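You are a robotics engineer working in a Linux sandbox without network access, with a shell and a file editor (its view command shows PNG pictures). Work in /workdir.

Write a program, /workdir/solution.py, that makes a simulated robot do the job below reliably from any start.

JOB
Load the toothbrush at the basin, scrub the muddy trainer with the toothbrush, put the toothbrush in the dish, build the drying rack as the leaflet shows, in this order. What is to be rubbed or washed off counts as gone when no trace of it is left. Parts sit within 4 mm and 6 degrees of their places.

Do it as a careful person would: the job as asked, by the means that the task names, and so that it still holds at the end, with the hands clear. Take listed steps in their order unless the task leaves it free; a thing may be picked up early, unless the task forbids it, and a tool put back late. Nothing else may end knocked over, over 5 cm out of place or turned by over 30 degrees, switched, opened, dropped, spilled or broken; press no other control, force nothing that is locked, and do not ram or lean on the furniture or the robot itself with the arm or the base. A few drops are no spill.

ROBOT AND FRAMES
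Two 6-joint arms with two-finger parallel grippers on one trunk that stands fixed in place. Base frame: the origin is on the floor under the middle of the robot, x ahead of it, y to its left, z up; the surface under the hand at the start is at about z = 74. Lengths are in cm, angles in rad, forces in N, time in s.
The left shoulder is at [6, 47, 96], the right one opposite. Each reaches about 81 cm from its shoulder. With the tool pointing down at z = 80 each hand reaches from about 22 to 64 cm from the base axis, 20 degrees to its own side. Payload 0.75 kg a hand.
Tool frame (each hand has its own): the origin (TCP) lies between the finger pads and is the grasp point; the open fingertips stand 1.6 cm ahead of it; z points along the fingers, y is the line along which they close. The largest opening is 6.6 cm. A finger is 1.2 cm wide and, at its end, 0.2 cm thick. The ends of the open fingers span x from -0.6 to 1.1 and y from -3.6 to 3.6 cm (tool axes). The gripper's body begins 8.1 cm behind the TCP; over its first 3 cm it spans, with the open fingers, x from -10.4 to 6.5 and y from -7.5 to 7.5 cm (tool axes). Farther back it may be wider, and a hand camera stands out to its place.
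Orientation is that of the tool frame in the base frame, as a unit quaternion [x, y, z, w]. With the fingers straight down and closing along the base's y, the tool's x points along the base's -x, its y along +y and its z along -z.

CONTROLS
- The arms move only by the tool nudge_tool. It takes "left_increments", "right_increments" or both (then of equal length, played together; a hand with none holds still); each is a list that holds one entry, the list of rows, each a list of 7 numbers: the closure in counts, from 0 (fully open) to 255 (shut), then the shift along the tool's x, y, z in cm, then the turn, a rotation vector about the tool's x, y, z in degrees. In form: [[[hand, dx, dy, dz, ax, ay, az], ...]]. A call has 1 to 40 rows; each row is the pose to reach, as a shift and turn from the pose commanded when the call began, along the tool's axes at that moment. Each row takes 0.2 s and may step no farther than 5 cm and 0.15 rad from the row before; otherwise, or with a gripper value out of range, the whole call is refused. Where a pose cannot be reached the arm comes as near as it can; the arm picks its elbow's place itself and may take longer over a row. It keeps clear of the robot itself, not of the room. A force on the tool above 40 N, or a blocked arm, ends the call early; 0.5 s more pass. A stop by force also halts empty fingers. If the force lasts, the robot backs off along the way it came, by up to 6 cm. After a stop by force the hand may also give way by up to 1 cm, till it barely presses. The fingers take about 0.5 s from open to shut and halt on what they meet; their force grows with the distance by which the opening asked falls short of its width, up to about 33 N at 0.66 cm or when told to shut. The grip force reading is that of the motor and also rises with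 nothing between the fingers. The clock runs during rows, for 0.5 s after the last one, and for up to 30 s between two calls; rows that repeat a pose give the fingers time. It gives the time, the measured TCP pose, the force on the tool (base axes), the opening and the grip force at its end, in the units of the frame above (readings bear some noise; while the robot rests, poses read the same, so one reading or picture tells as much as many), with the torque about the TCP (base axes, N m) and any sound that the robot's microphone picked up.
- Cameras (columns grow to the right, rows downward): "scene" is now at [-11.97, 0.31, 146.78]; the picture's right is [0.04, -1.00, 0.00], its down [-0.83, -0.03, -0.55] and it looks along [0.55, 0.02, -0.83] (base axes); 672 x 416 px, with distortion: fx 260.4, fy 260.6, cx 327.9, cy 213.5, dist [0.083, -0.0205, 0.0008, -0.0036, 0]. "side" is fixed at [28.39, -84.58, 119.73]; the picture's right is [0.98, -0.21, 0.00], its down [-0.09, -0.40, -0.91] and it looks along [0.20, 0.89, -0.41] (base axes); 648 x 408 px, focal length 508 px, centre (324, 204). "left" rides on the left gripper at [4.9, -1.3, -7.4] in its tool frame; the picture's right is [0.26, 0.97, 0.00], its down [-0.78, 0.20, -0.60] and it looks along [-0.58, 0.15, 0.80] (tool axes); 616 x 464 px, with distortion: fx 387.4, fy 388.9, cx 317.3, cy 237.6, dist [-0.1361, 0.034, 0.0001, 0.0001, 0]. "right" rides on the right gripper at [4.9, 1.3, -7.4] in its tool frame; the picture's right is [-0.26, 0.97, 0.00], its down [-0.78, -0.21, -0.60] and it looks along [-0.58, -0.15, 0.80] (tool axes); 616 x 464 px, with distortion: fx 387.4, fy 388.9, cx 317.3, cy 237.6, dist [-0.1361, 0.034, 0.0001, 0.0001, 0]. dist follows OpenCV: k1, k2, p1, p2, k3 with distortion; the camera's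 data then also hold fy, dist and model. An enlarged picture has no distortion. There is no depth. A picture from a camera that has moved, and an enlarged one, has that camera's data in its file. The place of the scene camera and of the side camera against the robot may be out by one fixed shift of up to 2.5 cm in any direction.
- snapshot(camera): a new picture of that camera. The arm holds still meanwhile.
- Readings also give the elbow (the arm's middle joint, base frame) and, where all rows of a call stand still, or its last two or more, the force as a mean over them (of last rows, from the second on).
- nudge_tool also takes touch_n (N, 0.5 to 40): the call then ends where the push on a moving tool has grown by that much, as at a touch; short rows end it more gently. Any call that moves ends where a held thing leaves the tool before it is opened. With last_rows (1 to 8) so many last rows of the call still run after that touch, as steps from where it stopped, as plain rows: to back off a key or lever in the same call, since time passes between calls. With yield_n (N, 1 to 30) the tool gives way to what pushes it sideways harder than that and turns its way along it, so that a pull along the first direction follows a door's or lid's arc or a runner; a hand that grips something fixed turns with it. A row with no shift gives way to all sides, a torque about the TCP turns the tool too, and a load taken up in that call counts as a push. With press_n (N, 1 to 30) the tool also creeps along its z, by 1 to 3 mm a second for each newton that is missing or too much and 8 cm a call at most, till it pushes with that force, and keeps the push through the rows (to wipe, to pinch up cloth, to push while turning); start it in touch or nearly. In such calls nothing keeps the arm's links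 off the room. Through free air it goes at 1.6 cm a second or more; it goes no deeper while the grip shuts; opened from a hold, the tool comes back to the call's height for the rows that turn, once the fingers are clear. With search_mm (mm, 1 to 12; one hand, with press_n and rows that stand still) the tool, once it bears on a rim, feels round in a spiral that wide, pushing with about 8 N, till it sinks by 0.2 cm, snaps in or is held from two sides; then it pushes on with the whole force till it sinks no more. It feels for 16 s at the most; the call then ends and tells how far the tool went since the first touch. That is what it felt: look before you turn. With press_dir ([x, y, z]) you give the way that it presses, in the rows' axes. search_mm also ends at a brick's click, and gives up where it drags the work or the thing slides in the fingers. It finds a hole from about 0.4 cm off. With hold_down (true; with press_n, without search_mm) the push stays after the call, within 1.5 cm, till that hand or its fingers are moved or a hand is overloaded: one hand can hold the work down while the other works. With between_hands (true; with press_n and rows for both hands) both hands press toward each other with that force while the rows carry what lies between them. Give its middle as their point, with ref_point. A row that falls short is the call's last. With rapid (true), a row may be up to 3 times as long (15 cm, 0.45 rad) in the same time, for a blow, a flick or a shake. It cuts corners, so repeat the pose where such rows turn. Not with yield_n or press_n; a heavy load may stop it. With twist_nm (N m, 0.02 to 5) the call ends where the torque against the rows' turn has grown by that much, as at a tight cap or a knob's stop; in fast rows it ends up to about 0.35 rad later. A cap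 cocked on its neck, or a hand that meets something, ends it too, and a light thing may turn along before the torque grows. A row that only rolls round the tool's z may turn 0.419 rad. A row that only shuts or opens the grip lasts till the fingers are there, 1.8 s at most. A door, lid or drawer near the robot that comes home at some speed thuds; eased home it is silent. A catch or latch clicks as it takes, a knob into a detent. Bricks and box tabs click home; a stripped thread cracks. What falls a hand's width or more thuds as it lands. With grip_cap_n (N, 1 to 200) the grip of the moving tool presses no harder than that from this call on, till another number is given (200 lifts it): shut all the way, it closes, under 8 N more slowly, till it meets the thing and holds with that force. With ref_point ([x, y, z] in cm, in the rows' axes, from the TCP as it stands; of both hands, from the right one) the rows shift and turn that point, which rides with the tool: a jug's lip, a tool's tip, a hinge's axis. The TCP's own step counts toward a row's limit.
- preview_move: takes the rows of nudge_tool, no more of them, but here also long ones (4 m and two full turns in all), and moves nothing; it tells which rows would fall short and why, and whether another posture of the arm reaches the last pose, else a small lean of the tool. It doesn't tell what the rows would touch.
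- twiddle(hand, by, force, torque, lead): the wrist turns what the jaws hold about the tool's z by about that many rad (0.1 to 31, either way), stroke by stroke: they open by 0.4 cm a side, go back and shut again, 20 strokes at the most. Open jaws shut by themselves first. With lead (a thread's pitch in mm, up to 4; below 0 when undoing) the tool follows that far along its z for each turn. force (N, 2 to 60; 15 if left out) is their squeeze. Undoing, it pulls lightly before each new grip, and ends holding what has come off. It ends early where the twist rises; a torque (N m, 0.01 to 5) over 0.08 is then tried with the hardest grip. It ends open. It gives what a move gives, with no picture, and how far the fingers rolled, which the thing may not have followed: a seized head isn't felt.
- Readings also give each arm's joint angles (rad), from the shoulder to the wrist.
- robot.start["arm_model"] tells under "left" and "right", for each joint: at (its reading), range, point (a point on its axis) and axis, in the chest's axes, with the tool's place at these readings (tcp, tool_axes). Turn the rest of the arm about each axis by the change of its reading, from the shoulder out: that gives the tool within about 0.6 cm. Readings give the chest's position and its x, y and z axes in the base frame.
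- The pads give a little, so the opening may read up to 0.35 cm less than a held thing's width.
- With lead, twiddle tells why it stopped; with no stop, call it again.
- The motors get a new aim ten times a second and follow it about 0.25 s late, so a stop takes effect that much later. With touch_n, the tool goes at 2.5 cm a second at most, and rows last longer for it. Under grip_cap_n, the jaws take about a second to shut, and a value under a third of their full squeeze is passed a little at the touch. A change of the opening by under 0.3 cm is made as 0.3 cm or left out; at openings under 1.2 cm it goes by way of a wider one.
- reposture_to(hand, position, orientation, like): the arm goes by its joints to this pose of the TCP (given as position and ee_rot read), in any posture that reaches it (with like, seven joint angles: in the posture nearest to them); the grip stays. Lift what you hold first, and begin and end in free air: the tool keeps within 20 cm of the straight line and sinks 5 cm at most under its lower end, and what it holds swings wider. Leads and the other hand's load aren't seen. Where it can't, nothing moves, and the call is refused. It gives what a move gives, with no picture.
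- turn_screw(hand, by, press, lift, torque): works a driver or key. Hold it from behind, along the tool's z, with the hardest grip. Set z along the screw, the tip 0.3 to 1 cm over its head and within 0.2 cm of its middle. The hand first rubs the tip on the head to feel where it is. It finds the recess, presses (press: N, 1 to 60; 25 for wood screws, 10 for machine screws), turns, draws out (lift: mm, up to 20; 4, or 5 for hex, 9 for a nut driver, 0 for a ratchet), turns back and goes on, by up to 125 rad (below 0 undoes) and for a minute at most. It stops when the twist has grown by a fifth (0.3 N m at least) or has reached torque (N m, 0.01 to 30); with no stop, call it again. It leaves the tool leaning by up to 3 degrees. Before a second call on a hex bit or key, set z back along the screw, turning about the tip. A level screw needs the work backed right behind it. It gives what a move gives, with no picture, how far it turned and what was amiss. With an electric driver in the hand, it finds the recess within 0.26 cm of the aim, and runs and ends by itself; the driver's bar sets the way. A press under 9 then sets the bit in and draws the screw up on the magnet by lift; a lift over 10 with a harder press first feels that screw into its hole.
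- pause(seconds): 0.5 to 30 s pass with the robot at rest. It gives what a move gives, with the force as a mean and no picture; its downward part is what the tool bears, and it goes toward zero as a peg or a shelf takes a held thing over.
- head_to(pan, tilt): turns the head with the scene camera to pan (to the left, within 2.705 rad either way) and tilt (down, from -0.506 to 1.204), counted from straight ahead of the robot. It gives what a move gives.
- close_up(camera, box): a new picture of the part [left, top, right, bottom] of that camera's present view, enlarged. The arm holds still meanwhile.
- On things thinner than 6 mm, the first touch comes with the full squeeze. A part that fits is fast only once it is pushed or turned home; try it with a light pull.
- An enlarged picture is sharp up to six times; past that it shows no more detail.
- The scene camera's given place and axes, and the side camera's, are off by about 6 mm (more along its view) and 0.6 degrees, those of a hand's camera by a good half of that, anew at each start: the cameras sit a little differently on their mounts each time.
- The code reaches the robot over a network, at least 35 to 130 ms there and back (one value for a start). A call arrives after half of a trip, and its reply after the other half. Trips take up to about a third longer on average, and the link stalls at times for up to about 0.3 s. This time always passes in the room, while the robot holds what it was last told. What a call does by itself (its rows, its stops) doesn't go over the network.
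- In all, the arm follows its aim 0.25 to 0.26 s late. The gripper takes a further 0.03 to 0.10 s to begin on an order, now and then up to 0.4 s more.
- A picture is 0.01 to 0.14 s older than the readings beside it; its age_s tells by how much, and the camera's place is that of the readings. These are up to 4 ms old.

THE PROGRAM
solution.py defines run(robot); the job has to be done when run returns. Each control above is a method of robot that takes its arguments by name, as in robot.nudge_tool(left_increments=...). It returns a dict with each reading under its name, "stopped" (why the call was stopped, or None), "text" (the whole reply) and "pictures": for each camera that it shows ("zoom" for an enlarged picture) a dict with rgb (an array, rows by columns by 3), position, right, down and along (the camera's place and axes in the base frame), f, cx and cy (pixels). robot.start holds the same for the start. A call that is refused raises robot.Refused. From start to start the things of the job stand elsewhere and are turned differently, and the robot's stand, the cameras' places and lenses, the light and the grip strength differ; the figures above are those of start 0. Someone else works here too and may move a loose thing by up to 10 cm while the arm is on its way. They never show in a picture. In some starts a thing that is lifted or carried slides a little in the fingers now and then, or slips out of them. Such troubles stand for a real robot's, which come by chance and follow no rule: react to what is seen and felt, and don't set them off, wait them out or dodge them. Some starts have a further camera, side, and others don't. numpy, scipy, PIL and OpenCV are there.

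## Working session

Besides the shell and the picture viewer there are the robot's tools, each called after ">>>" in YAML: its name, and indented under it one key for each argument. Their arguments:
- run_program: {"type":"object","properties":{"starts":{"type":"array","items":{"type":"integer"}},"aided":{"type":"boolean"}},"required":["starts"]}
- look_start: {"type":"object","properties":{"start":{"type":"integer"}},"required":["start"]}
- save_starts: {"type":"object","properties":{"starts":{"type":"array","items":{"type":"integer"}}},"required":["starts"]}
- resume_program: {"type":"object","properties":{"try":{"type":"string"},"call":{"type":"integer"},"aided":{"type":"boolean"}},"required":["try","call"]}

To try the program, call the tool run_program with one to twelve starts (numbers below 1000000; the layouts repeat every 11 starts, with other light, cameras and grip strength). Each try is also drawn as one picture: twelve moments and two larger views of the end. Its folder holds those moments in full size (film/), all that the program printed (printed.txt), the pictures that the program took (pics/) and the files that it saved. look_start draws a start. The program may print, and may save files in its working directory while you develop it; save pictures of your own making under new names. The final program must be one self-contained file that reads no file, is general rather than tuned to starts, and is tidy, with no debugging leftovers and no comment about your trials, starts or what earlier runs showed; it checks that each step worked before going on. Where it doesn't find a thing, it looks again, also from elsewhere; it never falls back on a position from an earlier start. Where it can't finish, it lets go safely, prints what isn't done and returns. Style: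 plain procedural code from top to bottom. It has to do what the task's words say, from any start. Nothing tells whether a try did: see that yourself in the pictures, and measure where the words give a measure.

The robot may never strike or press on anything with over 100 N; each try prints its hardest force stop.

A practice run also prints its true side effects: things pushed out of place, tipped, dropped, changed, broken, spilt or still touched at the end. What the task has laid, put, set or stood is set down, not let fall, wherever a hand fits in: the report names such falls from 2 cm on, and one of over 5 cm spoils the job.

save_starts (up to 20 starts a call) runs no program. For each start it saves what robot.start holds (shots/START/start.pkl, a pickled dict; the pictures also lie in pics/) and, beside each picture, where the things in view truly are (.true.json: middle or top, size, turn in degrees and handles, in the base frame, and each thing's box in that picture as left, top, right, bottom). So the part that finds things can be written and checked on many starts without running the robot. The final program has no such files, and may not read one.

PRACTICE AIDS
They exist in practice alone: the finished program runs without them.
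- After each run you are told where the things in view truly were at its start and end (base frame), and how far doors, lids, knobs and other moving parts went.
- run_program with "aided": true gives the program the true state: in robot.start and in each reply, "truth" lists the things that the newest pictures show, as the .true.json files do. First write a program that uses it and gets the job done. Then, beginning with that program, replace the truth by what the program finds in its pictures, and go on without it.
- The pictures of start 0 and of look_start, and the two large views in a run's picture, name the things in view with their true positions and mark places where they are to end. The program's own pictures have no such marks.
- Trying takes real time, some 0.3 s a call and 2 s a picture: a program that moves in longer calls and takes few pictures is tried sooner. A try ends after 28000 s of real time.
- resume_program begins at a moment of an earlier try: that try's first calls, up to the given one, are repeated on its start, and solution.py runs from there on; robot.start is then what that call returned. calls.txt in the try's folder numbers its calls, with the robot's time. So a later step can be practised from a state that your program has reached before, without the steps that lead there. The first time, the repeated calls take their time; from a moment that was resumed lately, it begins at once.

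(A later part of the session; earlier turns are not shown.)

```bash
cd /workdir/dev; cat p4_arm.py p5_find.py
```

```text
# ---------------------------------------------------------------- the arms

LOWEST = np.array([-2.95, -1.7, 0.2, -2.95, 0.2, -2.95])
HIGHEST = np.array([2.95, 1.15, 2.95, 2.95, 2.1, 2.95])
MOST_STRETCH, MOST_JUMP = 59.3, 0.8
FRICTION = np.array([0.14, 1.1, 0.4, 0.16, 0.25, 0.18]) * DEG
LEAST_MOVE = np.array([0.04, 0.04, 0.05, 0.1, 0.1, 0.15]) * DEG
# How far the six joint readings, the shoulder's place and its tilt may be out.
ERROR_SPREAD = np.r_[[3 * DEG] * 6, [1.5] * 3, [0.5 * DEG] * 2]
OPEN = 6.6


def read_tool(reply, hand):
    return pose(reply[hand + '_position'], Rotation.from_quat(reply[hand + '_ee_rot']).as_matrix())


def new_arm(hand, start):
    mount = inverse(read_tool(start, hand)) @ camera_pose(start['pictures'][hand])
    return dict(hand=hand, errors=np.zeros(11), cover=np.diag(ERROR_SPREAD ** 2), looks=[], mount=mount,
                edges=np.array([-FRICTION, FRICTION]), opening=OPEN, held=None, parked=False)


def take_readings(world, reply):
    """Keeps each arm's joint angles, sharpened by the finer reading of the tool's pose, and its jaws' width."""
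    weights = 1 / np.r_[[0.015] * 3, [0.0008] * 3]
    for hand, arm in world['arms'].items():
        q = np.delete(reply[hand + '_joint angles'], 2)
        A = jacobian(hand, q) * weights[:, None]
        miss = gap(chain(hand, q)[0], read_tool(reply, hand)) * weights
        arm['q'] = q + np.linalg.solve(A.T @ A + np.eye(6) / 0.0007 ** 2, A.T @ miss)
        arm['width'] = reply[hand + '_gripper_width']
        if arm['held']:
            arm['held']['T'] = tool(arm) @ inverse(arm['grasp'])
    return reply


def footing(arm):
    errors, centre = arm['errors'], shoulder(arm['hand'])
    return pose(centre + errors[6:9], turn([errors[9], errors[10], 0])) @ pose(-centre)


def tool(arm, q=None):
    """Where the tool truly is at these joint readings."""
    return footing(arm) @ chain(arm['hand'], (arm['q'] if q is None else q) + arm['errors'][:6])[0]


def joints_to(arm, T):
    """The joint readings at which the tool truly is at T, or as near as it gets."""
    return joints_for(arm['hand'], inverse(footing(arm)) @ T) - arm['errors'][:6]


def ease(arm, T):
    """How well the arm reaches T: under 0 not at all, 1 with room to spare."""
    q = joints_to(arm, T)
    as_read = length(UPPER_ARM + ry(q[2] - np.pi / 2)[:, 0] * FOREARM)
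    reach = max(as_read, stretch(arm['hand'], inverse(footing(arm)) @ T))
    return min((MOST_STRETCH - reach) / 4, (q - LOWEST).min() / 0.3, (HIGHEST - q).min() / 0.3, 1.0)


def error_terms(arm, q):
    """How the tool's pose changes with each of the arm's errors."""
    J = jacobian(arm['hand'], q + arm['errors'][:6])
    lever = tool(arm, q)[:3, 3] - shoulder(arm['hand'])
    return np.c_[J, np.eye(6)[:, :3], np.r_[np.cross(np.eye(3)[:2], lever).T, np.eye(3)[:, :2]]]


def calibrate(arm):
    """Fits the arm's errors to all that its camera has seen, the latest look counting most."""
    for _ in range(4):
        normal_matrix, pull = np.diag(ERROR_SPREAD ** -2.0), -arm['errors'] / ERROR_SPREAD ** 2
        for age, look in enumerate(arm['looks'][::-1]):
            slack = np.r_[[0.07] * 3, [0.15 * DEG] * 3] * (1 + age / 10 if age else 0.2)
            trust = np.linalg.inv(look['cover'] + np.diag(slack ** 2))
            miss, A = gap(tool(arm, look['q']), look['T']), error_terms(arm, look['q'])
            trust /= np.sqrt(1 + miss @ trust @ miss / 30)
            normal_matrix, pull = normal_matrix + A.T @ trust @ A, pull + A.T @ trust @ miss
        arm['errors'] = arm['errors'] + np.linalg.solve(normal_matrix, pull)
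    arm['cover'] = np.linalg.inv(normal_matrix)


def doubt(arm, q):
    """The spread of the tool's true pose at these readings."""
    A = error_terms(arm, q)
    return np.sqrt(np.diag(A @ arm['cover'] @ A.T))


def sag(q):
    """How far the arm's own weight holds each joint from its order."""
    fore = q[1] + q[2] - np.pi / 2
    out = np.cos(q[4]) * np.cos(fore) - np.sin(q[4]) * np.cos(q[3]) * np.sin(fore)
    return -DEG * np.array([0, 1.2 * np.sin(q[1] + 0.2) + 0.68 * np.cos(fore) + 0.33 * out, 0.37 * np.cos(fore), 0,
                            0.3 * (np.cos(q[4]) * np.cos(q[3]) * np.cos(fore) - np.sin(q[4]) * np.sin(fore)), 0])


def closure(opening):
    return float(np.interp(opening, [0, 2.51, 4.48, OPEN], [255, 160, 80, 0]))


def release(arm):
    """Notes that the thing has left the hand. It is looked for first at the nearer end of its way."""
    thing, arm['held'] = arm['held'], None
    T = min(arm['source'], arm['target'], key=lambda end: length(gap(thing['T'], end)[:3]))
    thing.update(thing['resting'], T=T, lost=True)
    return thing


def swing_to(world, arm, q):
    """Goes by the joints through free air; after it the arm's order is known."""
    T = chain(arm['hand'], q)[0]
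    take_readings(world, world['robot'].reposture_to(
        hand=arm['hand'], position=T[:3, 3].tolist(), orientation=Rotation.from_matrix(T[:3, :3]).as_quat().tolist(),
        like=np.insert(q, 2, 0).tolist()))
    arm['order'] = q


def send(world, arm, orders, **options):
    """Plays joint orders as rows."""
    hand, poses = arm['hand'], [chain(arm['hand'], arm['order'])[0]]
    steps = [arm['order']]
    for order in orders:
        step = gap(poses[-1], chain(hand, order)[0])
        count = int(max(length(step[:3]) / 4.2, length(step[3:]) / 0.13)) + 1
        for q in np.linspace(steps[-1], order, count + 1)[1:]:
            steps.append(q)
            poses.append(chain(hand, q)[0])
    arm['parked'] = False
    for first in range(0, len(poses) - 1, 40):
        local = [inverse(poses[first]) @ T for T in poses[first + 1:first + 41]]
        rows = [[closure(arm['opening']), *T[:3, 3].tolist(), *(turn_of(T[:3, :3]) / DEG).tolist()] for T in local]
        reply = take_readings(world, world['robot'].nudge_tool(**{hand + '_increments': [rows]}, **options))
        arm['order'] = arm['q'] + sag(arm['q']) if reply['stopped'] else steps[first + len(rows)]
        if arm['held'] and arm['width'] < 0.4 * arm['held_width']:
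            raise Mishap('the %s has slipped out of the fingers' % release(arm)['name'])
        if reply['stopped']:
            raise Mishap('the %s arm was stopped: %s' % (hand, reply['stopped']))


def follow(world, arm, path, pace=2.5, learn=True):
    """Leads the arm along a list of joint readings, at so many cm a row, against its weight and friction."""
    start = arm['q']
    path = np.array([start, *path])
    if np.abs(np.diff(path, axis=0)).max() > MOST_JUMP:
        raise Mishap("the %s arm's joints don't allow that way" % arm['hand'])
    poses = [chain(arm['hand'], q)[0] for q in path]
    steps = np.array([gap(a, b) for a, b in zip(poses, poses[1:])])
    rows = np.max([np.linalg.norm(steps[:, :3], axis=1) / pace, np.linalg.norm(steps[:, 3:], axis=1) / pace * 20,
                   np.abs(np.diff(path, axis=0)).max(1) / pace * 20], axis=0)
    along = np.r_[0, np.cumsum(rows + 1e-9)]
    count = int(along[-1] + 2 * min(along[-1], 1.5)) + 1
    ramp = np.minimum(np.minimum(np.arange(count) + 1, np.arange(count, 0, -1) - 0.5), 3)
    goals = np.array([np.interp(np.cumsum(ramp) / ramp.sum() * along[-1], along, joint) for joint in path.T]).T
    lag, turning, way, orders = arm['order'] - start - sag(start), start.copy(), np.zeros(6), []
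    for q in goals:
        moving = np.abs(q - turning) > LEAST_MOVE
        way = np.where(moving, np.sign(q - turning), way)
        turning = np.where(moving, q, turning)
        lag = np.where(way > 0, arm['edges'][1], np.where(way < 0, arm['edges'][0], lag))
        orders.append(q + sag(q) + lag)
    send(world, arm, orders)
    if learn:
        change = np.clip(path[-1] - arm['q'], -0.6 * DEG, 0.6 * DEG) * np.abs(way)
        arm['edges'] += change * np.where([way < 0, way > 0], 0.5, 0.2) + 0.04 * ([-FRICTION, FRICTION] - arm['edges'])


def line(arm, goal, start=None):
    """The joint readings along the straight way to the goal."""
    start = tool(arm) if start is None else start
    step = gap(start, goal)
    count = int(max(length(step[:3]), length(step[3:]) * 20)) + 1
    return [joints_to(arm, moved(start, step * k / count)) for k in range(1, count + 1)]


def set_jaws(world, arm, opening, **options):
    arm['opening'] = opening
    send(world, arm, [arm['order']] * 2, **options)


# ---------------------------------------------------------------- finding the things

# Colours against the table's white: the logarithms of red over green, of blue over green and of green.
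COLOURS = ((TEAL, (-.65, .01, -.42)), (TEAL, (-.9, .02, -.8)), (TEAL, (-.4, .01, -.3)), (WOOD, (.17, -.33, -.45)),
           (CLOTH, (-.3, .33, -1)), (CLOTH, (-.15, .15, -1.15)), (RED, (.55, -.12, -.88)), (RED, (.3, -.05, -.7)),
           (YELLOW, (.16, -1.1, -.26)), (GREEN, (-.66, -.39, -.6)), (GREEN, (-.35, -.25, -.45)),
           (SOLE, (-.12, .01, -1.1)), (GREY, (-.07, .06, -.5)), (GREY, (-.08, .08, -.8)), (PLAIN, (0, 0, 0)),
           (PLAIN, (0, -.04, -.35)), (PLAIN, (0, -.1, -.7)), (PLAIN, (0, 0, -1.2)), (PLAIN, (0, 0, -1.9)),
           (PLAIN, (-.2, -.15, -.35)))
MISTAKEN = {SOLE: (SOLE, CLOTH, PLAIN), WOOD: (WOOD, YELLOW)}


def new_things():
    """Each thing's kind, shape and the pose in which it lies about, over its own spot of the table."""
    flat = np.eye(4)
    lying = pose([0, 0, 0.6], rx(np.pi / 2)) @ pose([0, 0, -8.25])
    table = (('tray', 'tray', tray_shape(), flat), ('basin', 'basin', basin_shape(), flat),
             ('dish', 'dish', dish_shape(), flat), ('toothbrush', 'brush', brush_shape(), pose([0, 0, 2.03])),
             ('left trainer', 'trainer', trainer_shape(1), flat), ('right trainer', 'trainer', trainer_shape(-1), flat),
             ('frame1', 'frame', frame_shape(), lying), ('frame2', 'frame', frame_shape(), lying),
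             ('rail1', 'rail', rail_shape(), pose([0, 0, 0.9])), ('rail2', 'rail', rail_shape(), pose([0, 0, 0.9])),
             ('left insole', 'insole', insole_shape(1), pose([0, 0, 1.6])),
             ('right insole', 'insole', insole_shape(-1), pose([0, 0, 1.6])))
    return {name: dict(name=name, kind=kind, shape=shape, lying=rest, side=-1 if 'right' in name else 1, T=None,
                       flat=True, lost=True, moves=0, searches=0)
            for name, kind, shape, rest in table}


def plan_view(view, span=(-85, 85), scale=4.0):
    """The picture as if its camera looked straight down, so that a thing looks alike wherever it lies in the span of y."""
    place = eye(view)[:3, 3]
    plan = dict(body=dict(T=pose(place, np.array([[0, -1.0, 0], [-1, 0, 0], [0, 0, -1]]))), mount=np.eye(4),
                f=np.full(2, scale * (place[2] - TABLE)), centre=scale * np.array([85 - place[1], 98 - place[0]]))
    size = (int(80 * scale), int(165 * scale))
    ground = on_level(plan, np.mgrid[:size[0], :size[1]][::-1].transpose(1, 2, 0), TABLE).reshape(*size, 3)
    pixels = np.float32(np.clip(project(view, ground), -9, 9999))
    deck = DECK_X + max(DECK_X - place[0], 0) * (DECK_Z - TABLE) / (place[2] - DECK_Z)
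    plan['valid'] = (sample(view['valid'], pixels, False) & (ground[..., 0] > deck + 1)
                     & (ground[..., 1] > span[0]) & (ground[..., 1] < span[1]))
    plan['image'] = cv2.remap(view['image'], pixels[..., 0], pixels[..., 1], cv2.INTER_LINEAR)
    bright = plan['valid'] & (np.abs(ground[..., 1]) < 55) & (plan['image'].min(-1) > 0.8)
    if bright.any():
        plan['image'] /= np.median(plan['image'][bright], axis=0)
    return plan


def table_span(view):
    """From which y to which the white table is seen."""
    plan = plan_view(view)
    white = plan['valid'] & (plan['image'].min(-1) > 0.72) & (np.ptp(plan['image'], axis=-1) < 0.07)
    x, y, _ = on_level(plan, np.argwhere(ndimage.binary_opening(white, iterations=3))[:, ::-1], TABLE).T
    counts, edges = np.histogram(y[x < 70], np.arange(-85.1, 86))
    seen = edges[:-1][counts > 320]
    return (seen.min() + 2, seen.max() - 1) if len(seen) else (-85, 85)


def likeness(view):
    """For each tint, how like it each pixel is, from -1 to 1; 0 where the picture tells nothing."""
    logs = np.log(np.maximum(view['image'], 0) + 0.02)
    colours = np.stack([logs[..., 0] - logs[..., 1], logs[..., 2] - logs[..., 1], logs[..., 1] * 0.3], -1)
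    far = np.stack([np.linalg.norm(colours - np.float32(colour) * (1, 1, 0.3), axis=-1) for _, colour in COLOURS])
    tints = np.array([tint for tint, _ in COLOURS])
    return {tint: np.float32(np.clip((far[tints != tint].min(0) - far[tints == tint].min(0)) / 0.05, -1, 1)
                             * view['valid']) for tint in set(tints) - {PLAIN}}


def match(plan, maps, thing, T, reach):
    """How well the thing, turned as at T, fits the plan at best within so many cm of T, and its pose there."""
    scale = plan['f'][0] / (eye(plan)[2, 3] - TABLE)
    corners = project(plan, apply(T, np.concatenate([piece[2] for piece in thing['shape']])))
    low, high = np.int32(corners.min(0) - 1.5 * scale), np.int32(corners.max(0) + 1.5 * scale)
    window = dict(plan, centre=plan['centre'] - low, valid=np.ones((high - low)[::-1], bool))
    labels, total, weight = paint(window, [dict(thing, T=T)])[0], 0, 0
    labels[labels == LIT] = GREY
    slack = int(reach * scale)
    for tint in set(np.unique(labels)) & set(maps):
        inside = np.uint8(labels == tint)
        around = cv2.dilate(inside, np.ones((int(scale) * 2 + 1,) * 2, np.uint8)) * (labels < 0)
        template = np.float32(inside - 0.4 * around * inside.sum() / max(around.sum(), 1))
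        area = cv2.warpAffine(maps[tint], np.float32([[1, 0, slack - low[0]], [0, 1, slack - low[1]]]),
                              tuple((high - low + 2 * slack).tolist()), flags=cv2.INTER_NEAREST, borderValue=-1)
        total = total + cv2.matchTemplate(area, template, cv2.TM_CCORR) / np.sqrt(inside.sum())
        weight += 1.4 * np.sqrt(inside.sum())
    row, column = np.unravel_index(total.argmax(), total.shape)
    shift = np.array([slack - row, slack - column, 0]) / scale * (eye(plan)[2, 3] - T[2, 3]) / (eye(plan)[2, 3] - TABLE)
    return total.max() / weight, moved(T, shift)


def spot(plan, maps, thing, near=(50, 0), reach=70):
    """Searches the plan for the thing lying about. Gives how well it fits, up to 1, and its pose."""
    rough = dict(plan, f=plan['f'] / 2, centre=(plan['centre'] - 0.5) / 2)
    small = {tint: cv2.resize(plane, None, fx=0.5, fy=0.5, interpolation=cv2.INTER_AREA) for tint, plane in maps.items()}
    period = dict(basin=1, tray=90, dish=180, rail=180).get(thing['kind'], 360)
    found = [match(rough, small, thing, pose([*near, TABLE], rz(yaw * DEG)) @ thing['lying'], reach)
             for yaw in np.arange(0, period, 6) - period // 2]
    found = [match(plan, maps, thing, T, 5) for _, T in sorted(found, key=lambda pair: -pair[0])[:6]]
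    T = max(found, key=lambda pair: pair[0])[1]
    return max((match(plan, maps, thing, moved(T, [0, 0, 0, 0, 0, yaw * DEG]), 1.5) for yaw in range(-5, 6)),
               key=lambda pair: pair[0])


def strike_out(plan, maps, things, overlaid=False):
    """Takes what these things cover out of the maps. If they may hide or bear another, only their own tints go."""
    labels = paint(plan, things)[0]
    covered = ndimage.binary_dilation(labels >= 0)
    for tint, plane in maps.items():
        if overlaid:
            alike = (labels >= 0) & np.isin(labels % len(TINTS), MISTAKEN.get(tint, tint))
            plane[covered] = np.maximum(plane[covered], 0)
            plane[ndimage.binary_dilation(alike, iterations=2)] = 0
        else:
            plane[covered] = np.minimum(plane[covered], -0.3)


def coloured_points(view, things, body):
    """Points on the things in view, or on the one that is the body, with their tints."""
    labels, pieces = paint(view, things)
    random, places, tints = np.random.default_rng(0), [], []
    for number, tint, pixels, corners in pieces:
        if tint in dict(COLOURS) and tint != PLAIN and (body is view['body'] or body is things[number]):
            count = int(np.sqrt(min(cv2.contourArea(np.float32(pixels)), 40000)) / 3) + 1
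            inner = apply(eye(view), random.dirichlet(np.full(len(corners), 1.2 / len(corners)), count) @ corners)
            inner = inner[sample(labels, project(view, inner), -1) == number * len(TINTS) + tint]
            places += list(inner)
            tints += [tint] * len(inner)
    chosen = random.permutation(len(places))[:600]
    return np.reshape(places, (-1, 3))[chosen], np.array(tints)[chosen]


def roughly(views, things, body, cover):
    """Brings a body, known to that covariance, to where the things' colours fall on those of the pictures."""
    clues = [(view, likeness(view), *coloured_points(view, things, body)) for view in views]
    clues = [clue for clue in clues if len(clue[2]) >= 20]
    for view, maps, _, _ in clues:
        if body is not view['body']:
            strike_out(view, maps, [thing for thing in things if thing is not body], True)
    random, centre, mean, spread = np.random.default_rng(0), body['T'][:3, 3], np.zeros(6), cover
    for blur in (10, 8, 6, 5, 4, 3, 2, 2) if clues else ():
        steps = random.multivariate_normal(mean, spread, 700)
        turns = Rotation.from_rotvec(steps[:, 3:]).as_matrix()
        score = -0.002 * np.einsum('ni,ij,nj->n', steps, np.linalg.inv(cover), steps)
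        for view, maps, places, tints in clues:
            if body is view['body']:
                pixels = project(view, (places - centre - steps[:, None, :3]) @ turns + centre)
            else:
                pixels = project(view, (places - centre) @ turns.transpose(0, 2, 1) + centre + steps[:, None, :3])
            score += sum(sample(cv2.GaussianBlur(maps[tint], (0, 0), blur), pixels[:, tints == tint], -0.2).sum(1)
                         for tint in set(tints)) / len(places)
        best = steps[np.argsort(-score)[:40]]
        mean, spread = best.mean(0), 1.3 * np.cov(best.T) + 0.001 * cover
    body['T'] = moved(body['T'], mean)


# ---------------------------------------------------------------- looking

ON_TABLE = np.array([1, 1, 0, 0, 0, 4 * DEG])
SCENE_SPREAD = np.r_[[1.5] * 3, [0.7 * DEG] * 3]


def placed(world):
    """The things that have been seen, if only where they are no more."""
    return [thing for thing in world['things'].values() if thing['T'] is not None]


def known(world):
    return [thing for thing in world['things'].values() if not thing['lost']]


def corners_of(thing, T=None):
    return apply(thing['T'] if T is None else T, np.concatenate([piece[2] for piece in thing['shape']]))


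def arm_shape(arm):
    """The whole arm as pieces in the base frame."""
    T, places = tool(arm), apply(footing(arm), chain(arm['hand'], arm['q'] + arm['errors'][:6])[1])
    ball = np.r_[box(*[(-2.8, 2.8)] * 3), 4.3 * np.eye(3), -4.3 * np.eye(3)]
    links = [np.r_[a + ball * size, b + ball] for a, b, size in ((places[1] - (0, 0, 8), places[1], 2),
                                                                 (places[1], places[2], 1.2), (*places[2:4], 1.5))]
    return [(3, HIDING, points) for points in links + [
        apply(T, piece[2]) for piece in hand_shape() + finger_shape(arm['width'], HIDING)]]


def screen(view, shapes, margin):
    """Marks what these shapes hide, and so many pixels around it, as unseen."""
    hidden = np.uint8(paint(view, shapes)[0] >= 0)
    view['valid'] = view['valid'] & (cv2.dilate(hidden, np.ones((2 * margin + 1,) * 2, np.uint8)) == 0)
    return view


def scene_view(world, points=None):
    """The scene camera's picture; of the given points, an enlarged one."""
    scene, robot = world['scene'], world['robot']
    if points is None:
        picture = robot.snapshot(camera='scene')['pictures']['scene']
    else:
        lens = scene['lens']
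        K = np.array([[lens['f'], 0, lens['cx']], [0, lens.get('fy', lens['f']), lens['cy']], [0, 0, 1]])
        pixels = cv2.projectPoints(apply(inverse(scene['T']), points), np.zeros(3), np.zeros(3), K,
                                   np.array(lens.get('dist', np.zeros(5)), float))[0][:, 0]
        size = np.array(lens['rgb'].shape[1::-1], float)
        half = size * np.clip(((np.ptp(pixels, axis=0) + 10) / size).max(), 1 / 6, 1) / 2
        middle = np.clip((pixels.min(0) + pixels.max(0)) / 2, half, size - half)
        picture = robot.close_up(camera='scene', box=np.r_[middle - half, middle + half].tolist())['pictures']['zoom']
    view = make_view(picture, scene, np.eye(4))
    deck = dict(T=np.eye(4), shape=[(3, HIDING, box((0, DECK_X + 0.4), (-70, 70), [DECK_Z]))])
    arms = [dict(T=np.eye(4), shape=arm_shape(arm)) for arm in world['arms'].values()]
    return screen(view, arms + [deck], int(view['f'][0] / 200))


def hand_view(world, arm, picture=None, q=None):
    picture = picture or world['robot'].snapshot(camera=arm['hand'])['pictures'][arm['hand']]
    q = arm['q'] if q is None else q
    view = make_view(picture, dict(T=tool(arm, q), q=q), arm['mount'])
    others = [dict(T=np.eye(4), shape=arm_shape(other)) for other in world['arms'].values() if other is not arm]
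    return screen(view, others + [dict(T=view['body']['T'], shape=finger_shape(arm['width'], HIDING))], 5)


def spans_for(view, spread):
    """Search widths in pixels, from one that covers this spread of a hand's pose down to the finest."""
    widest = np.clip(3 * view['f'][0] * (spread[:3].max() / 20 + spread[3:].max()), 6, 24)
    return [span for span in (24, 16, 10, 6, 4, 3) if span <= widest * 1.3]


def localise(world, arm, view):
    """Finds the hand's true pose from the things in its picture and learns from it. Tells whether they fitted."""
    body, things = view['body'], known(world)
    body['T'] = tool(arm, body['q'])
    A = error_terms(arm, body['q'])
    cover = A @ arm['cover'] @ A.T + np.diag(np.r_[[0.15] * 3, [0.3 * DEG] * 3] ** 2)
    spread = np.sqrt(np.diag(cover))
    if spread[:3].max() > 0.6:
        roughly([view], things, body, cover)
    steady = [thing for thing in things if thing is not arm['held']]
    spans = spans_for(view, spread)
    fit([view], things, [(body, spread)], spans[:-2], only=[thing for thing in steady if thing['kind'] != 'tray'])
    result = fit([view], things, [(body, np.r_[[1] * 3, [2 * DEG] * 3])], (6, 4, 3), only=steady)
    seen = result['seen'] * [thing is not arm['held'] for thing in things]
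    note('localise', arm['hand'], gap(tool(arm, body['q']), body['T']) * [1, 1, 1, 57, 57, 57], seen.sum(), seen @ result['share'] / (seen.sum() + 1))
    if seen.sum() < 500 or seen @ result['share'] < 0.7 * seen.sum():
        body['T'] = tool(arm, body['q'])
        return False
    arm['looks'].append(dict(q=body['q'], T=body['T'], cover=result['cover']))
    calibrate(arm)
    return True


def line_up(world, view):
    """Shifts the scene camera, and all that it has found, so that the deck's dark edge is seen where it is."""
    xs = DECK_X + np.arange(-5, 5, 0.1)
    pixels = project(view, box(xs, range(-40, 41, 2), [DECK_Z])).reshape(len(xs), -1, 2)
    light = ndimage.gaussian_filter1d(np.median(sample(view['image'].mean(-1), pixels), axis=1), 2)
    for body in [world['scene']] + placed(world):
        body['T'] = moved(body['T'], [DECK_X - xs[np.diff(light).argmax()], 0, 0])


def survey(world):
    """Finds all the things, and the scene camera's true pose by their sizes. Tells whether it has found them all."""
    things, picture = world['things'], world['robot'].snapshot(camera='scene')['pictures']['scene']
    scene = world['scene'] = dict(T=camera_pose(picture), lens=picture)
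    line_up(world, scene_view(world))
    whole = world['view'] = scene_view(world)
    world['span'] = table_span(whole)
    plan = plan_view(whole, world['span'])
    maps = likeness(plan)
    for thing in things.values():
        score, thing['T'] = spot(plan, maps, thing)
        if score < 0.2:
            thing.update(T=None, lost=True)
        else:
            strike_out(plan, maps, [thing])
    found = placed(world)
    views = [scene_view(world, corners_of(thing)) for thing in found]
    fit(views, found, [(thing, ON_TABLE) for thing in found if thing['kind'] != 'tray'], (20, 14, 8))
    for kind in ('trainer', 'insole'):
        pair = [thing for thing in found if thing['kind'] == kind]
        own = [view for view, thing in zip(views, found) if thing['kind'] == kind]
        poses = max((refitted(own, pair, order) for order in ([T['T'] for T in pair], [T['T'] for T in pair[::-1]])),
                    key=lambda trial: trial[0])[1]
        for thing, T in zip(pair, poses):
            thing['T'] = T
    free = [(thing, ON_TABLE) for thing in found if thing['kind'] != 'tray'] + [(scene, SCENE_SPREAD)]
    fit(views, found, free, (12, 8, 5), only=[thing for thing, _ in free])
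    if things['tray']['T'] is not None:
        seat_tray(views[:1], things['tray'])
    result = fit(views, found, [(thing, ON_TABLE) for thing in found] + [(scene, SCENE_SPREAD)], (5, 4, 3, 3))
    note('survey', result['share'])
    line_up(world, whole)
    for thing, share in zip(found, result['share']):
        thing['lost'] = share < 0.55
    return len(known(world)) == len(things)


def refitted(views, things, poses):
    """How well the things fit from these poses on, and where they end."""
    trial = [dict(thing, T=T) for thing, T in zip(things, poses)]
    if not trial:
        return 0, []
    result = fit(views, trial, [(thing, ON_TABLE) for thing in trial], (12, 8, 5, 3, 2))
    note('refit', result['share'])
    return result['share'].mean(), [thing['T'] for thing in trial]


def seat_tray(views, tray):
    """The tray's ribs repeat and its outline is square, so it is fitted from several poses."""
    starts = [tray['T'] @ pose([x, 0, 0], rz(yaw)) for yaw in (0, np.pi / 2) for x in (0, -0.8, 0.8)]
    T = max((refitted(views, [tray], [T]) for T in starts), key=lambda trial: trial[0])[1][0]
    tray['T'] = T if T[0, 0] > 0 else T @ pose(R=rz(np.pi))
```

```bash
cd /workdir/dev; cat p6_plan.py p7_ready.py p8_grasp.py
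```

```text
# ---------------------------------------------------------------- keeping clear

CELL, GRID_LOW, GRID_SIZE = 0.25, np.array([-20.0, -100.0]), (520, 800)


def cells(points):
    return (np.asarray(points)[..., :2] - GRID_LOW) / CELL


def skin(shape, spacing):
    """Points spread along the edges and over the faces of a shape's pieces."""
    points = []
    for _, _, corners in shape:
        for a, b, c in corners[ConvexHull(corners, qhull_options='QJ').simplices]:
            count = int(max(length(b - a), length(c - a), length(c - b)) / spacing * 1.5) + 1
            i, j = np.nonzero(np.add.outer(*[np.arange(count + 1)] * 2) <= count)
            points.append(a + np.outer(i, b - a) / count + np.outer(j, c - a) / count)
    points = np.concatenate(points)
    return points[np.unique(np.rint(points / spacing), axis=0, return_index=True)[1]]


BODY_SKIN = skin(hand_shape(), 1.5)
FINGER_SKIN = skin(finger_shape(0, HIDING)[2:], 0.45)


def solid(thing):
    """The thing as pieces with flat tops, in its own frame; the dish and the basin are hollow."""
    if thing.get('kind') == 'dish':
        return [box((-11, 11), (-4, 4), [0.4])] + [piece for k in (-1, 1) for piece in (
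            box((-11.2, 11.2), (k * 3.6, k * 4), [1.6]), box((k * 10.8, k * 11.2), (-4, 4), [1.6]))]
    if thing.get('kind') == 'basin':
        return [np.c_[np.r_[ring(inner, 24)[[k - 1, k]], ring(7.6, 24)[[k - 1, k]]], np.full(4, z)]
                for inner, z in ((0, 0.5), (4.4, 1.5), (5.6, 3.4), (6.5, 6.1)) for k in range(24)]
    return [piece[2] for piece in thing['shape']]


def heights(world, without=(), margin=0.25):
    """A map of how high things stand, each widened by the margin."""
    pieces = [box((-20, DECK_X), (-70, 70), [DECK_Z])]
    pieces += [np.c_[ring(11) + shoulder(hand)[:2], np.full(16, 103)] for hand in SIDE]
    for thing in placed(world) + world['fixtures']:
        if not any(thing is other for other in without):
            pieces += [apply(thing['T'], points) for points in solid(thing)]
    top = np.full(GRID_SIZE, TABLE, np.float32)
    for piece in sorted(pieces, key=lambda points: points[:, 2].max()):
        hull = cv2.convexHull(np.int32(np.rint(cells(piece)[:, ::-1] * 8)))
        cv2.fillConvexPoly(top, hull, float(piece[:, 2].max()), shift=3)
    size = 2 * int(margin / CELL) + 1
    return cv2.dilate(top, cv2.getStructuringElement(cv2.MORPH_ELLIPSE, (size, size)))


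def add_rest(world, thing):
    """A toothbrush or insole that lies raised lies on its rest, which has to be kept clear of."""
    if thing['kind'] == 'brush' and thing['T'][2, 3] > TABLE + 1.6:
        world['fixtures'].append(dict(T=thing['T'] @ pose([-1.92, 0, -2.03]), shape=brush_rest_shape()))
    elif thing['kind'] == 'insole' and thing['T'][2, 3] > TABLE + 1:
        world['fixtures'].append(dict(T=thing['T'] @ pose([1.7, -5.7 * thing['side'], -1.6]), shape=insole_rest_shape()))


def add_fixtures(world):
    """Notes the rests, and the leaflet: it stands under the dark print at the back of the table."""
    things, plan = known(world), plan_view(world['view'], np.add(world['span'], (1, -12)))
    for thing in things:
        add_rest(world, thing)
    free = cv2.dilate(np.uint8(paint(plan, things)[0] >= 0), np.ones((25, 25), np.uint8)) == 0
    x, y, _ = on_level(plan, np.argwhere(free & plan['valid'] & (plan['image'].max(-1) < 0.5))[:, ::-1], TABLE).T
    printed = x > 65
    if printed.sum() > 50:
        foot = np.percentile(x[printed], 1) - 5
        edge = np.percentile(y[printed & (x < foot + 15)], 1) - 4
        world['leaflet'] = dict(T=pose([foot, edge, TABLE]), shape=[(0, HIDING, box((0, 20), (0, 45), (0, 31)))])
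        world['fixtures'].append(world['leaflet'])


def above(top, points):
    """How far the lowest of the points is over the map."""
    return float((points[..., 2] - sample(top, cells(points)[..., ::-1], TABLE)).min())


def finger_points(opening):
    one = FINGER_SKIN + (0, opening / 2, 0)
    return np.r_[one, one * (1, -1, 1)]


def arm_points(arm, q):
    """The gripper's body and the underside of the forearm, in the base frame."""
    T, places, _ = chain(arm['hand'], q + arm['errors'][:6])
    fore = np.linspace(places[2], places[3], 12)[:, None] + box((-2.5, 2.5), (-2.5, 2.5), [-3.8])
    return apply(footing(arm), np.r_[apply(T, BODY_SKIN), fore.reshape(-1, 3)])


def load_points(arm):
    """The fingers and what they hold, in the tool's frame."""
    points = finger_points(arm['opening'] if arm['held'] is None else arm['width'])[::3]
    if arm['held']:
        points = np.r_[points, apply(inverse(arm['grasp']), arm['held']['skin'])]
    return points


def within_reach(arm, T, spare=0.5):
    """T, drawn toward the shoulder as far as the arm needs."""
    own = inverse(footing(arm)) @ T
    way = own[:3, 3] - own[:3, 2] * WRIST_TO_TCP - shoulder(arm['hand'])
    return moved(T, -way / length(way) * max(0, length(way) - MOST_STRETCH + spare))


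def route(world, arm, goal):
    """A way by the joints to the goal, as low as keeps clear of everything; None where there is none."""
    top, load, start = heights(world, [arm['held']], 1.5), load_points(arm), tool(arm)
    other = next(other for other in world['arms'].values() if other is not arm)
    other = cKDTree(np.r_[arm_points(other, other['q']), apply(tool(other), load_points(other))])
    best, best_room = None, 0.2
    for level in (0, *range(78, 122, 3)):
        ends = [within_reach(arm, raised(T, max(level - T[2, 3], 0))) for T in (start, goal)]
        a, b = (np.clip(joints_to(arm, T), LOWEST, HIGHEST) for T in ends)
        across = np.linspace(a, b, int(max(np.abs(b - a).max() / 0.06, length(gap(*ends)[:3]) / 1.5)) + 2)
        room = np.inf
        for q in across:
            points = np.r_[arm_points(arm, q), apply(tool(arm, q), load)]
            room = min(room, above(top, points), other.query(points[::4], distance_upper_bound=9)[0].min() - 3)
            if room < best_room:
                break
        else:
            rise = line(arm, ends[0]) if level > start[2, 3] else []
            path = np.clip([*rise, *across, *line(arm, goal, ends[1])], LOWEST, HIGHEST)
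            if np.abs(np.diff([arm['q'], *path], axis=0)).max() < MOST_JUMP:
                best_room, best = room, list(path)
            if best_room > 2:
                break
    return best


def travel(world, arm, goal, pace=3.0):
    path = route(world, arm, goal)
    if path is None:
        raise Mishap('no clear way for the %s arm' % arm['hand'])
    follow(world, arm, path, pace)


def glide(world, arm, goal, pace=1.5, learn=True):
    """A short, straight move."""
    if length(gap(tool(arm), goal)[3:]) > 25 * DEG:
        raise Mishap('the %s hand is turned too far from its aim' % arm['hand'])
    follow(world, arm, line(arm, within_reach(arm, goal, 0.1)), pace, learn)


def settle(world, arm, goal, within):
    """Corrects what friction has left, till the tool is within so many cm of the goal. Tells whether its way is free."""
    for tries in range(8):
        miss = gap(tool(arm), within_reach(arm, goal, 0.1))
        if max(length(miss[:3]), length(miss[3:]) * 10) < within:
            break
        if tries > 1 and miss[2] < -0.5:
            note('BLOCKED', miss[:3])
            return False
        glide(world, arm, goal, 1.0)
    return True


# ---------------------------------------------------------------- getting ready

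def parking(arm):
    return pose([27, -62 * SIDE[arm['hand']], 108], aim(0))


def prepare(thing):
    """Gives the thing its grasps, and its forms as found, in the hand and as laid down."""
    spacing = 1.0 if thing['kind'] in ('trainer', 'insole', 'tray', 'basin') else 0.5
    thing['skin'] = skin(thing['shape'], spacing)
    thing['grasps'] = grasps_of(thing)
    for form, slopes in (('hanging', (0.24, 0.055)), ('resting', (0, 0.055))):
        shape = insole_shape(thing['side'], *slopes) if thing['kind'] == 'insole' else thing['shape']
        thing[form] = dict(shape=shape, skin=skin(shape, spacing))


def new_world(robot):
    world = dict(robot=robot, things=new_things(), fixtures=[], wet=False, random=np.random.default_rng(0),
                 arms={hand: new_arm(hand, robot.start) for hand in SIDE},
                 troubles=(Mishap, robot.Refused, ValueError, LookupError, cv2.error))
    for thing in world['things'].values():
        prepare(thing)
    take_readings(world, robot.start)
    for arm in world['arms'].values():
        arm['order'] = arm['q'] + sag(arm['q'])
    return world


def lookouts(world, arm, marks, count):
    """Poses high over the things, unlike each other, from which the hand's camera sees many of the marks."""
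    top, found = heights(world, margin=5), []
    for _ in range(6000):
        place = world['random'].uniform([26, -55, 90], [58, 55, 104])
        T = pose(place, aim(*world['random'].uniform([-70, -25, -25], [70, 25, 25]) + [35 * SIDE[arm['hand']], 0, 0]))
        if len(found) < 400 and ease(arm, T) > 0.6 and above(top, apply(T, np.r_[BODY_SKIN, FINGER_SKIN])) > 7:
            local = apply(inverse(T @ arm['mount']), marks)
            x, y = (local[:, :2] / np.maximum(local[:, 2:], 1e-3)).T
            found.append((((np.abs(x) < 0.7) & (y > -0.55) & (y < 0.1) & (local[:, 2] < 45)).sum(), T))
    found = [T for seen, T in sorted(found, key=lambda pair: -pair[0])[:5 * count ** 2] if seen]
    chosen = found[:1]
    while 0 < len(chosen) < count:
        chosen.append(max(found, key=lambda T: min(
            length((joints_to(arm, T) - joints_to(arm, other)) * (2, 2, 1.5, 1, 1, 0.4)) for other in chosen)))
    return chosen


def learn_mount(arm, pictures):
    """Fits the camera's place on the gripper to the fingers in its pictures, from one guess after another.

    Tells whether one has fitted.
    """
    fingers, mount, trials = dict(T=np.eye(4), shape=finger_shape(arm['width'], BLACK)), {}, []
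    views = [make_view(picture, mount, np.eye(4)) for picture in pictures]
    for shift in sorted(box(*[(0, -0.7, 0.7)] * 3), key=length):
        mount['T'] = moved(arm['mount'], shift)
        share = fit(views, [fingers], [(mount, np.r_[[0.3] * 3, [0.25 * DEG] * 3])], (30, 20, 12, 6, 3, 3))['share'][0]
        note('mount', gap(arm['mount'], mount['T']), share)
        trials.append((share, mount['T']))
        if share > 0.86:
            break
    share, T = max(trials, key=lambda trial: trial[0])
    if share > 0.75:
        arm['mount'] = T
    return share > 0.75


def learn_arm(world, arm):
    """Looks at the things from several poses, to learn where the hand's camera and the tool truly are."""
    pictures = []
    marks = np.concatenate([apply(thing['T'], world['random'].choice(thing['skin'], 12)) for thing in known(world)])
    for T in lookouts(world, arm, marks, 6):
        swing_to(world, arm, joints_to(arm, T))
        pictures.append((world['robot'].snapshot(camera=arm['hand'])['pictures'][arm['hand']], arm['q']))
    swing_to(world, arm, joints_to(arm, parking(arm)))
    if not learn_mount(arm, [picture for picture, _ in pictures]):
        return
    views = [hand_view(world, arm, picture, q) for picture, q in pictures]
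    for _ in range(2):
        views = [view for view in views if not localise(world, arm, view)]
    note('errors', arm['errors'] * np.r_[[57] * 6, 1, 1, 1, 57, 57])


def get_ready(world):
    """Parks the arms, finds the things and learns the arms' errors. What isn't found is looked for from elsewhere."""
    for arm in world['arms'].values():
        swing_to(world, arm, joints_to(arm, parking(arm)))
        arm['parked'] = True
    for pan in (0.12, -0.12, None):
        if survey(world) or pan is None:
            break
        world['robot'].head_to(pan=pan, tilt=1.0)
    if len(known(world)) < 4:
        raise Mishap("the things of the job aren't found")
    for arm in world['arms'].values():
        for _ in range(3):
            if len(arm['looks']) < 3:
                learn_arm(world, arm)
        if len(arm['looks']) < 3:
            raise Mishap("the %s hand's camera doesn't see the things" % arm['hand'])
    for name, thing in world['things'].items():
        if thing['lost'] and not persist(world, at_hand, name):
            raise Mishap('the %s is not found' % name)
    add_fixtures(world)


# ---------------------------------------------------------------- choosing grasps

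NO_WAY = -np.inf
# The brush on a flat top, where it rests on its bristles and its tail.
BRUSH_LAID = pose([0, 0, 0.45], ry(-2.3 * DEG))


def pointing_at(place, R, opening, depth):
    """The tool turned as R, pointing at the place, with its open fingers reaching so deep below it."""
    lowest = (finger_points(opening) @ R[2]).min()
    return pose(np.array(place) - R[:, 2] * (lowest + depth) / R[2, 2], R)


def grasps_of(thing):
    """Ways to take the thing: the tool's pose in its frame, the opening, the width held and what speaks against it.

    The unsure ones hold it less truly, which counts against them when it is put in its place.
    """
    kind, found = thing['kind'], []

    def add(place, R, opening, depth, width, cost, unsure=0.0):
        G = inverse(thing['lying']) @ pointing_at(apply(thing['lying'], place), R, opening, depth)
        found.append(dict(G=G, place=np.array(place), opening=opening, width=width, cost=cost, unsure=unsure,
                          sink=max(0.35 - depth, 0), drift=np.zeros(6), failed=False))

    for yaw in (0, 180):
        for pitch in range(-55, 56, 5):
            slant = (pitch / 50) ** 2
            if kind == 'brush':
                add((7.3 if yaw else 7.8, 0, 0.48), aim(yaw, pitch), 3.0, 0.45, 1.2, 0.5 * slant + 0.2)
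                for x in (-5.5, -3.5, -1.5):
                    add((x, 0, 0.35), aim(yaw, pitch), 3.0, 1.0 if abs(pitch) < 30 else 0.7, 1.1, 0.3 * slant - 0.03 * x)
                add((-1, 0, 0.35), aim(yaw, pitch), 3.0, 0.65, 1.1, 0.3 * slant + 0.3)
            elif kind == 'rail' and abs(pitch) <= 45:
                for ys, leans, opening, cost in (((-7, -3.5, 0, 3.5, 7), (-15, 0, 15), 2.8, 0),
                                                 ((-9, -4.5, 0, 4.5, 9), (-24, -12, 12, 24), 2.0, 1)):
                    for y, lean in itertools.product(ys, leans):
                        add((0, y, 0), aim(yaw + 90, pitch, lean), opening, 0.75, 1.2,
                            0.4 * slant + (y / 8) ** 2 + abs(lean) / 40 + cost)
            elif kind == 'insole' and abs(pitch) <= 45:
                for depth, most, cost in ((1.3, 45, 0), (0.7, 15, 1), (0.14, 0, 2)):
                    if abs(pitch) <= most:
                        add((-2.5, thing['side'] * 0.15, 0.2), aim(yaw, pitch), OPEN, depth, 5.9, 0.6 * slant + cost)
            elif kind == 'trainer' and abs(pitch) <= 40:
                for wall, lean, flare, cost in ((thing['side'], 19, 2.6, 0), (-thing['side'], 14, 1, 0.3)):
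                    R = rz(wall * flare * DEG) @ rx(wall * lean * DEG) @ aim(yaw, pitch)
                    add((-5.2, wall * 2.5, 7.0), R, 2.5, 1.3, 0.35, 0.6 * slant + cost)
            elif kind == 'frame':
                bars = [(x, z, 0, 1.4, abs(x) / 10) for x in (-3, 0, 3) for z in (5.2, 12.2)]
                legs = [(x, z, 90, width, cost) for x in (-6, 6)
                        for z, width, cost in ((1.3, 1.4, 0.7), (8.7, 1.4, 0.4), (15.2, 2.6, 0.7))]
                for (x, z, across, width, cost), lean in itertools.product(bars + legs, (-22, -11, 0, 11, 22)):
                    add((x, 0, z), aim(yaw + across, pitch, lean), width + (1.2 if lean else 1.6), 0.45 + abs(lean) / 400,
                        width, 0.4 * slant + cost + (lean / 25) ** 2,
                        0.4 * slant + cost + (0 if z == 12.2 and not lean else 1.5))
    tree = cKDTree(skin(thing['shape'], 0.25) if kind == 'frame' else thing['skin'])

    def clear(grasp, points, room):
        return np.isinf(tree.query(apply(grasp['G'], points), distance_upper_bound=room)[0]).all()

    return [grasp for grasp in found if clear(grasp, BODY_SKIN, 1.2)
            and (kind != 'frame' or clear(grasp, finger_points(grasp['opening']), 0.3))]


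def backed(T, distance):
    """T drawn up between the open fingers' planes; drawn straight back where the fingers lie over each other."""
    way = np.array([0, 0, 1]) - T[:3, 1] * T[2, 1] if abs(T[2, 1]) < 0.7 else -T[:3, 2]
    return moved(T, way / length(way) * distance)


def merit(arm, T, opening, top):
    """How well the arm gets down to T with this opening, by reach and room: from -1 up to 0, or NO_WAY."""
    if ease(arm, T) <= 0 or above(top, apply(T, finger_points(opening))) < 0.05:
        return NO_WAY
    q = joints_to(arm, T)
    swing = np.abs(joints_to(arm, within_reach(arm, raised(T, 12))) - q).max()
    value = min(ease(arm, T) / 0.6, (ease(arm, backed(T, 3)) + 0.15) / 0.6, (1.3 - swing) / 0.5, 1.0)
    for distance in (0, 3, 6):
        if value > 0:
            room = above(top, arm_points(arm, joints_to(arm, backed(T, distance))))
            value = min(value, (room - 0.3) / 1.5)
    if value > 0.3 and above(top, arm_points(arm, q)[:, None] + box((-0.5, 0.5), (-0.5, 0.5), [0])) < 0:
        value = 0.3
    return -(1 - value) ** 2 if value > 0 else NO_WAY


def cost_of(grasp, final):
    return grasp['cost'] + final * grasp['unsure']


def ranked(rated, final=False):
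    """Of these holds, each an arm, a grasp and its merit, those that serve, best first."""
    return sorted([hold for hold in rated if hold[2] > NO_WAY], key=lambda hold: cost_of(hold[1], final) - hold[2])


def holds(world, thing, T, top, final=False):
    """The holds that can take or leave the thing at T."""
    return ranked([(arm, grasp, merit(arm, T @ grasp['G'], grasp['opening'], top))
                   for arm in world['arms'].values() for grasp in thing['grasps']], final)


def best_between(options, T, top, final, least=NO_WAY):
    """Of the holds at one end of a move, the best that also serves at its other end T: merit, arm, grasp."""
    best = (NO_WAY, None, None)
    for arm, grasp, value in options:
        value -= cost_of(grasp, final)
        if value > max(best[0], least):
            value += merit(arm, T @ grasp['G'], grasp['opening'], top)
            best = max(best, (value, arm, grasp), key=lambda option: option[0])
    return best


def stopovers(world, thing):
    """Free places where the thing can be left on its way, on the rack or the table, each with a height map for the hand."""
    things, kind, found = world['things'], thing['kind'], []
    if kind in ('trainer', 'insole'):
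        top = heights(world, [other for other in things.values() if other is thing or other['kind'] != kind], 1.0)
        close = heights(world, [thing])
        spots = box([0], (-5.6, 5.6), [0]) if kind == 'trainer' else box((0, -1.5), np.arange(-7.5, 7.6, 1.5), [0])
        found += [(things['tray']['T'] @ pose(spot + (0, 0, thing['place'][2, 3])), top, close) for spot in spots]
    if kind != 'insole':
        lying = BRUSH_LAID if kind == 'brush' else thing['lying']
        top = heights(world, [thing], 2.0)
        for yaw in (-20, 0, 20) if kind == 'trainer' else range(0, 360, 30):
            T = pose([0, 0, TABLE], rz(yaw * DEG)) @ lying
            inset = np.abs(corners_of(thing, T)[:, 1]).max() + 7
            found += [(moved(T, [x, y, 0]), top, top) for x in range(30, 68, 3)
                      for y in np.arange(world['span'][1] - inset, world['span'][0] + inset, -4)]
    return [(T, for_hand) for T, top, for_hand in found if above(top, apply(T, thing['skin'])) > -0.3]


def by_stopover(world, thing, here, there, best):
    """The move to a stopover from which one of the holds there can go on, if that beats the best move so far."""
    for T, top in stopovers(world, thing):
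        detour = 0.6 + length(gap(thing['T'], T)[:3]) / 200
        second = best_between(there, T, top, True, best[0] + detour)[0] - detour
        if second > best[0]:
            first, arm, grasp = best_between(some_of(here, 24), T, top, False, 2 * (best[0] - second))
            best = max(best, (0.5 * first + second, arm, grasp, T), key=lambda move: move[0])
    return best


def next_move(world, thing, goals):
    """The arm and the grasp with which to take the thing, and the pose to bring it to: a goal or a stopover."""
    top = heights(world, [thing])
    here = holds(world, thing, thing['T'], top)
    best = max([(*best_between(here, goal, top, True), goal) for goal in goals], key=lambda move: move[0])
    if best[0] < -0.9:
        there = [hold for goal in goals for hold in some_of(holds(world, thing, goal, top, True), 16)]
        best = by_stopover(world, thing, here, there, best)
    note('move', thing['name'], best[0])
    if best[0] == NO_WAY:
        raise Mishap("no arm can bring the %s to its place" % thing['name'])
    return best[1:]


def some_of(options, count):
    """For each arm, so many of the holds, spread over the better ones."""
    chosen = []
    for hand in SIDE:
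        own = [hold for hold in options if hold[0]['hand'] == hand][:4 * count]
        chosen += own[::len(own) // count + 1]
    return chosen
```

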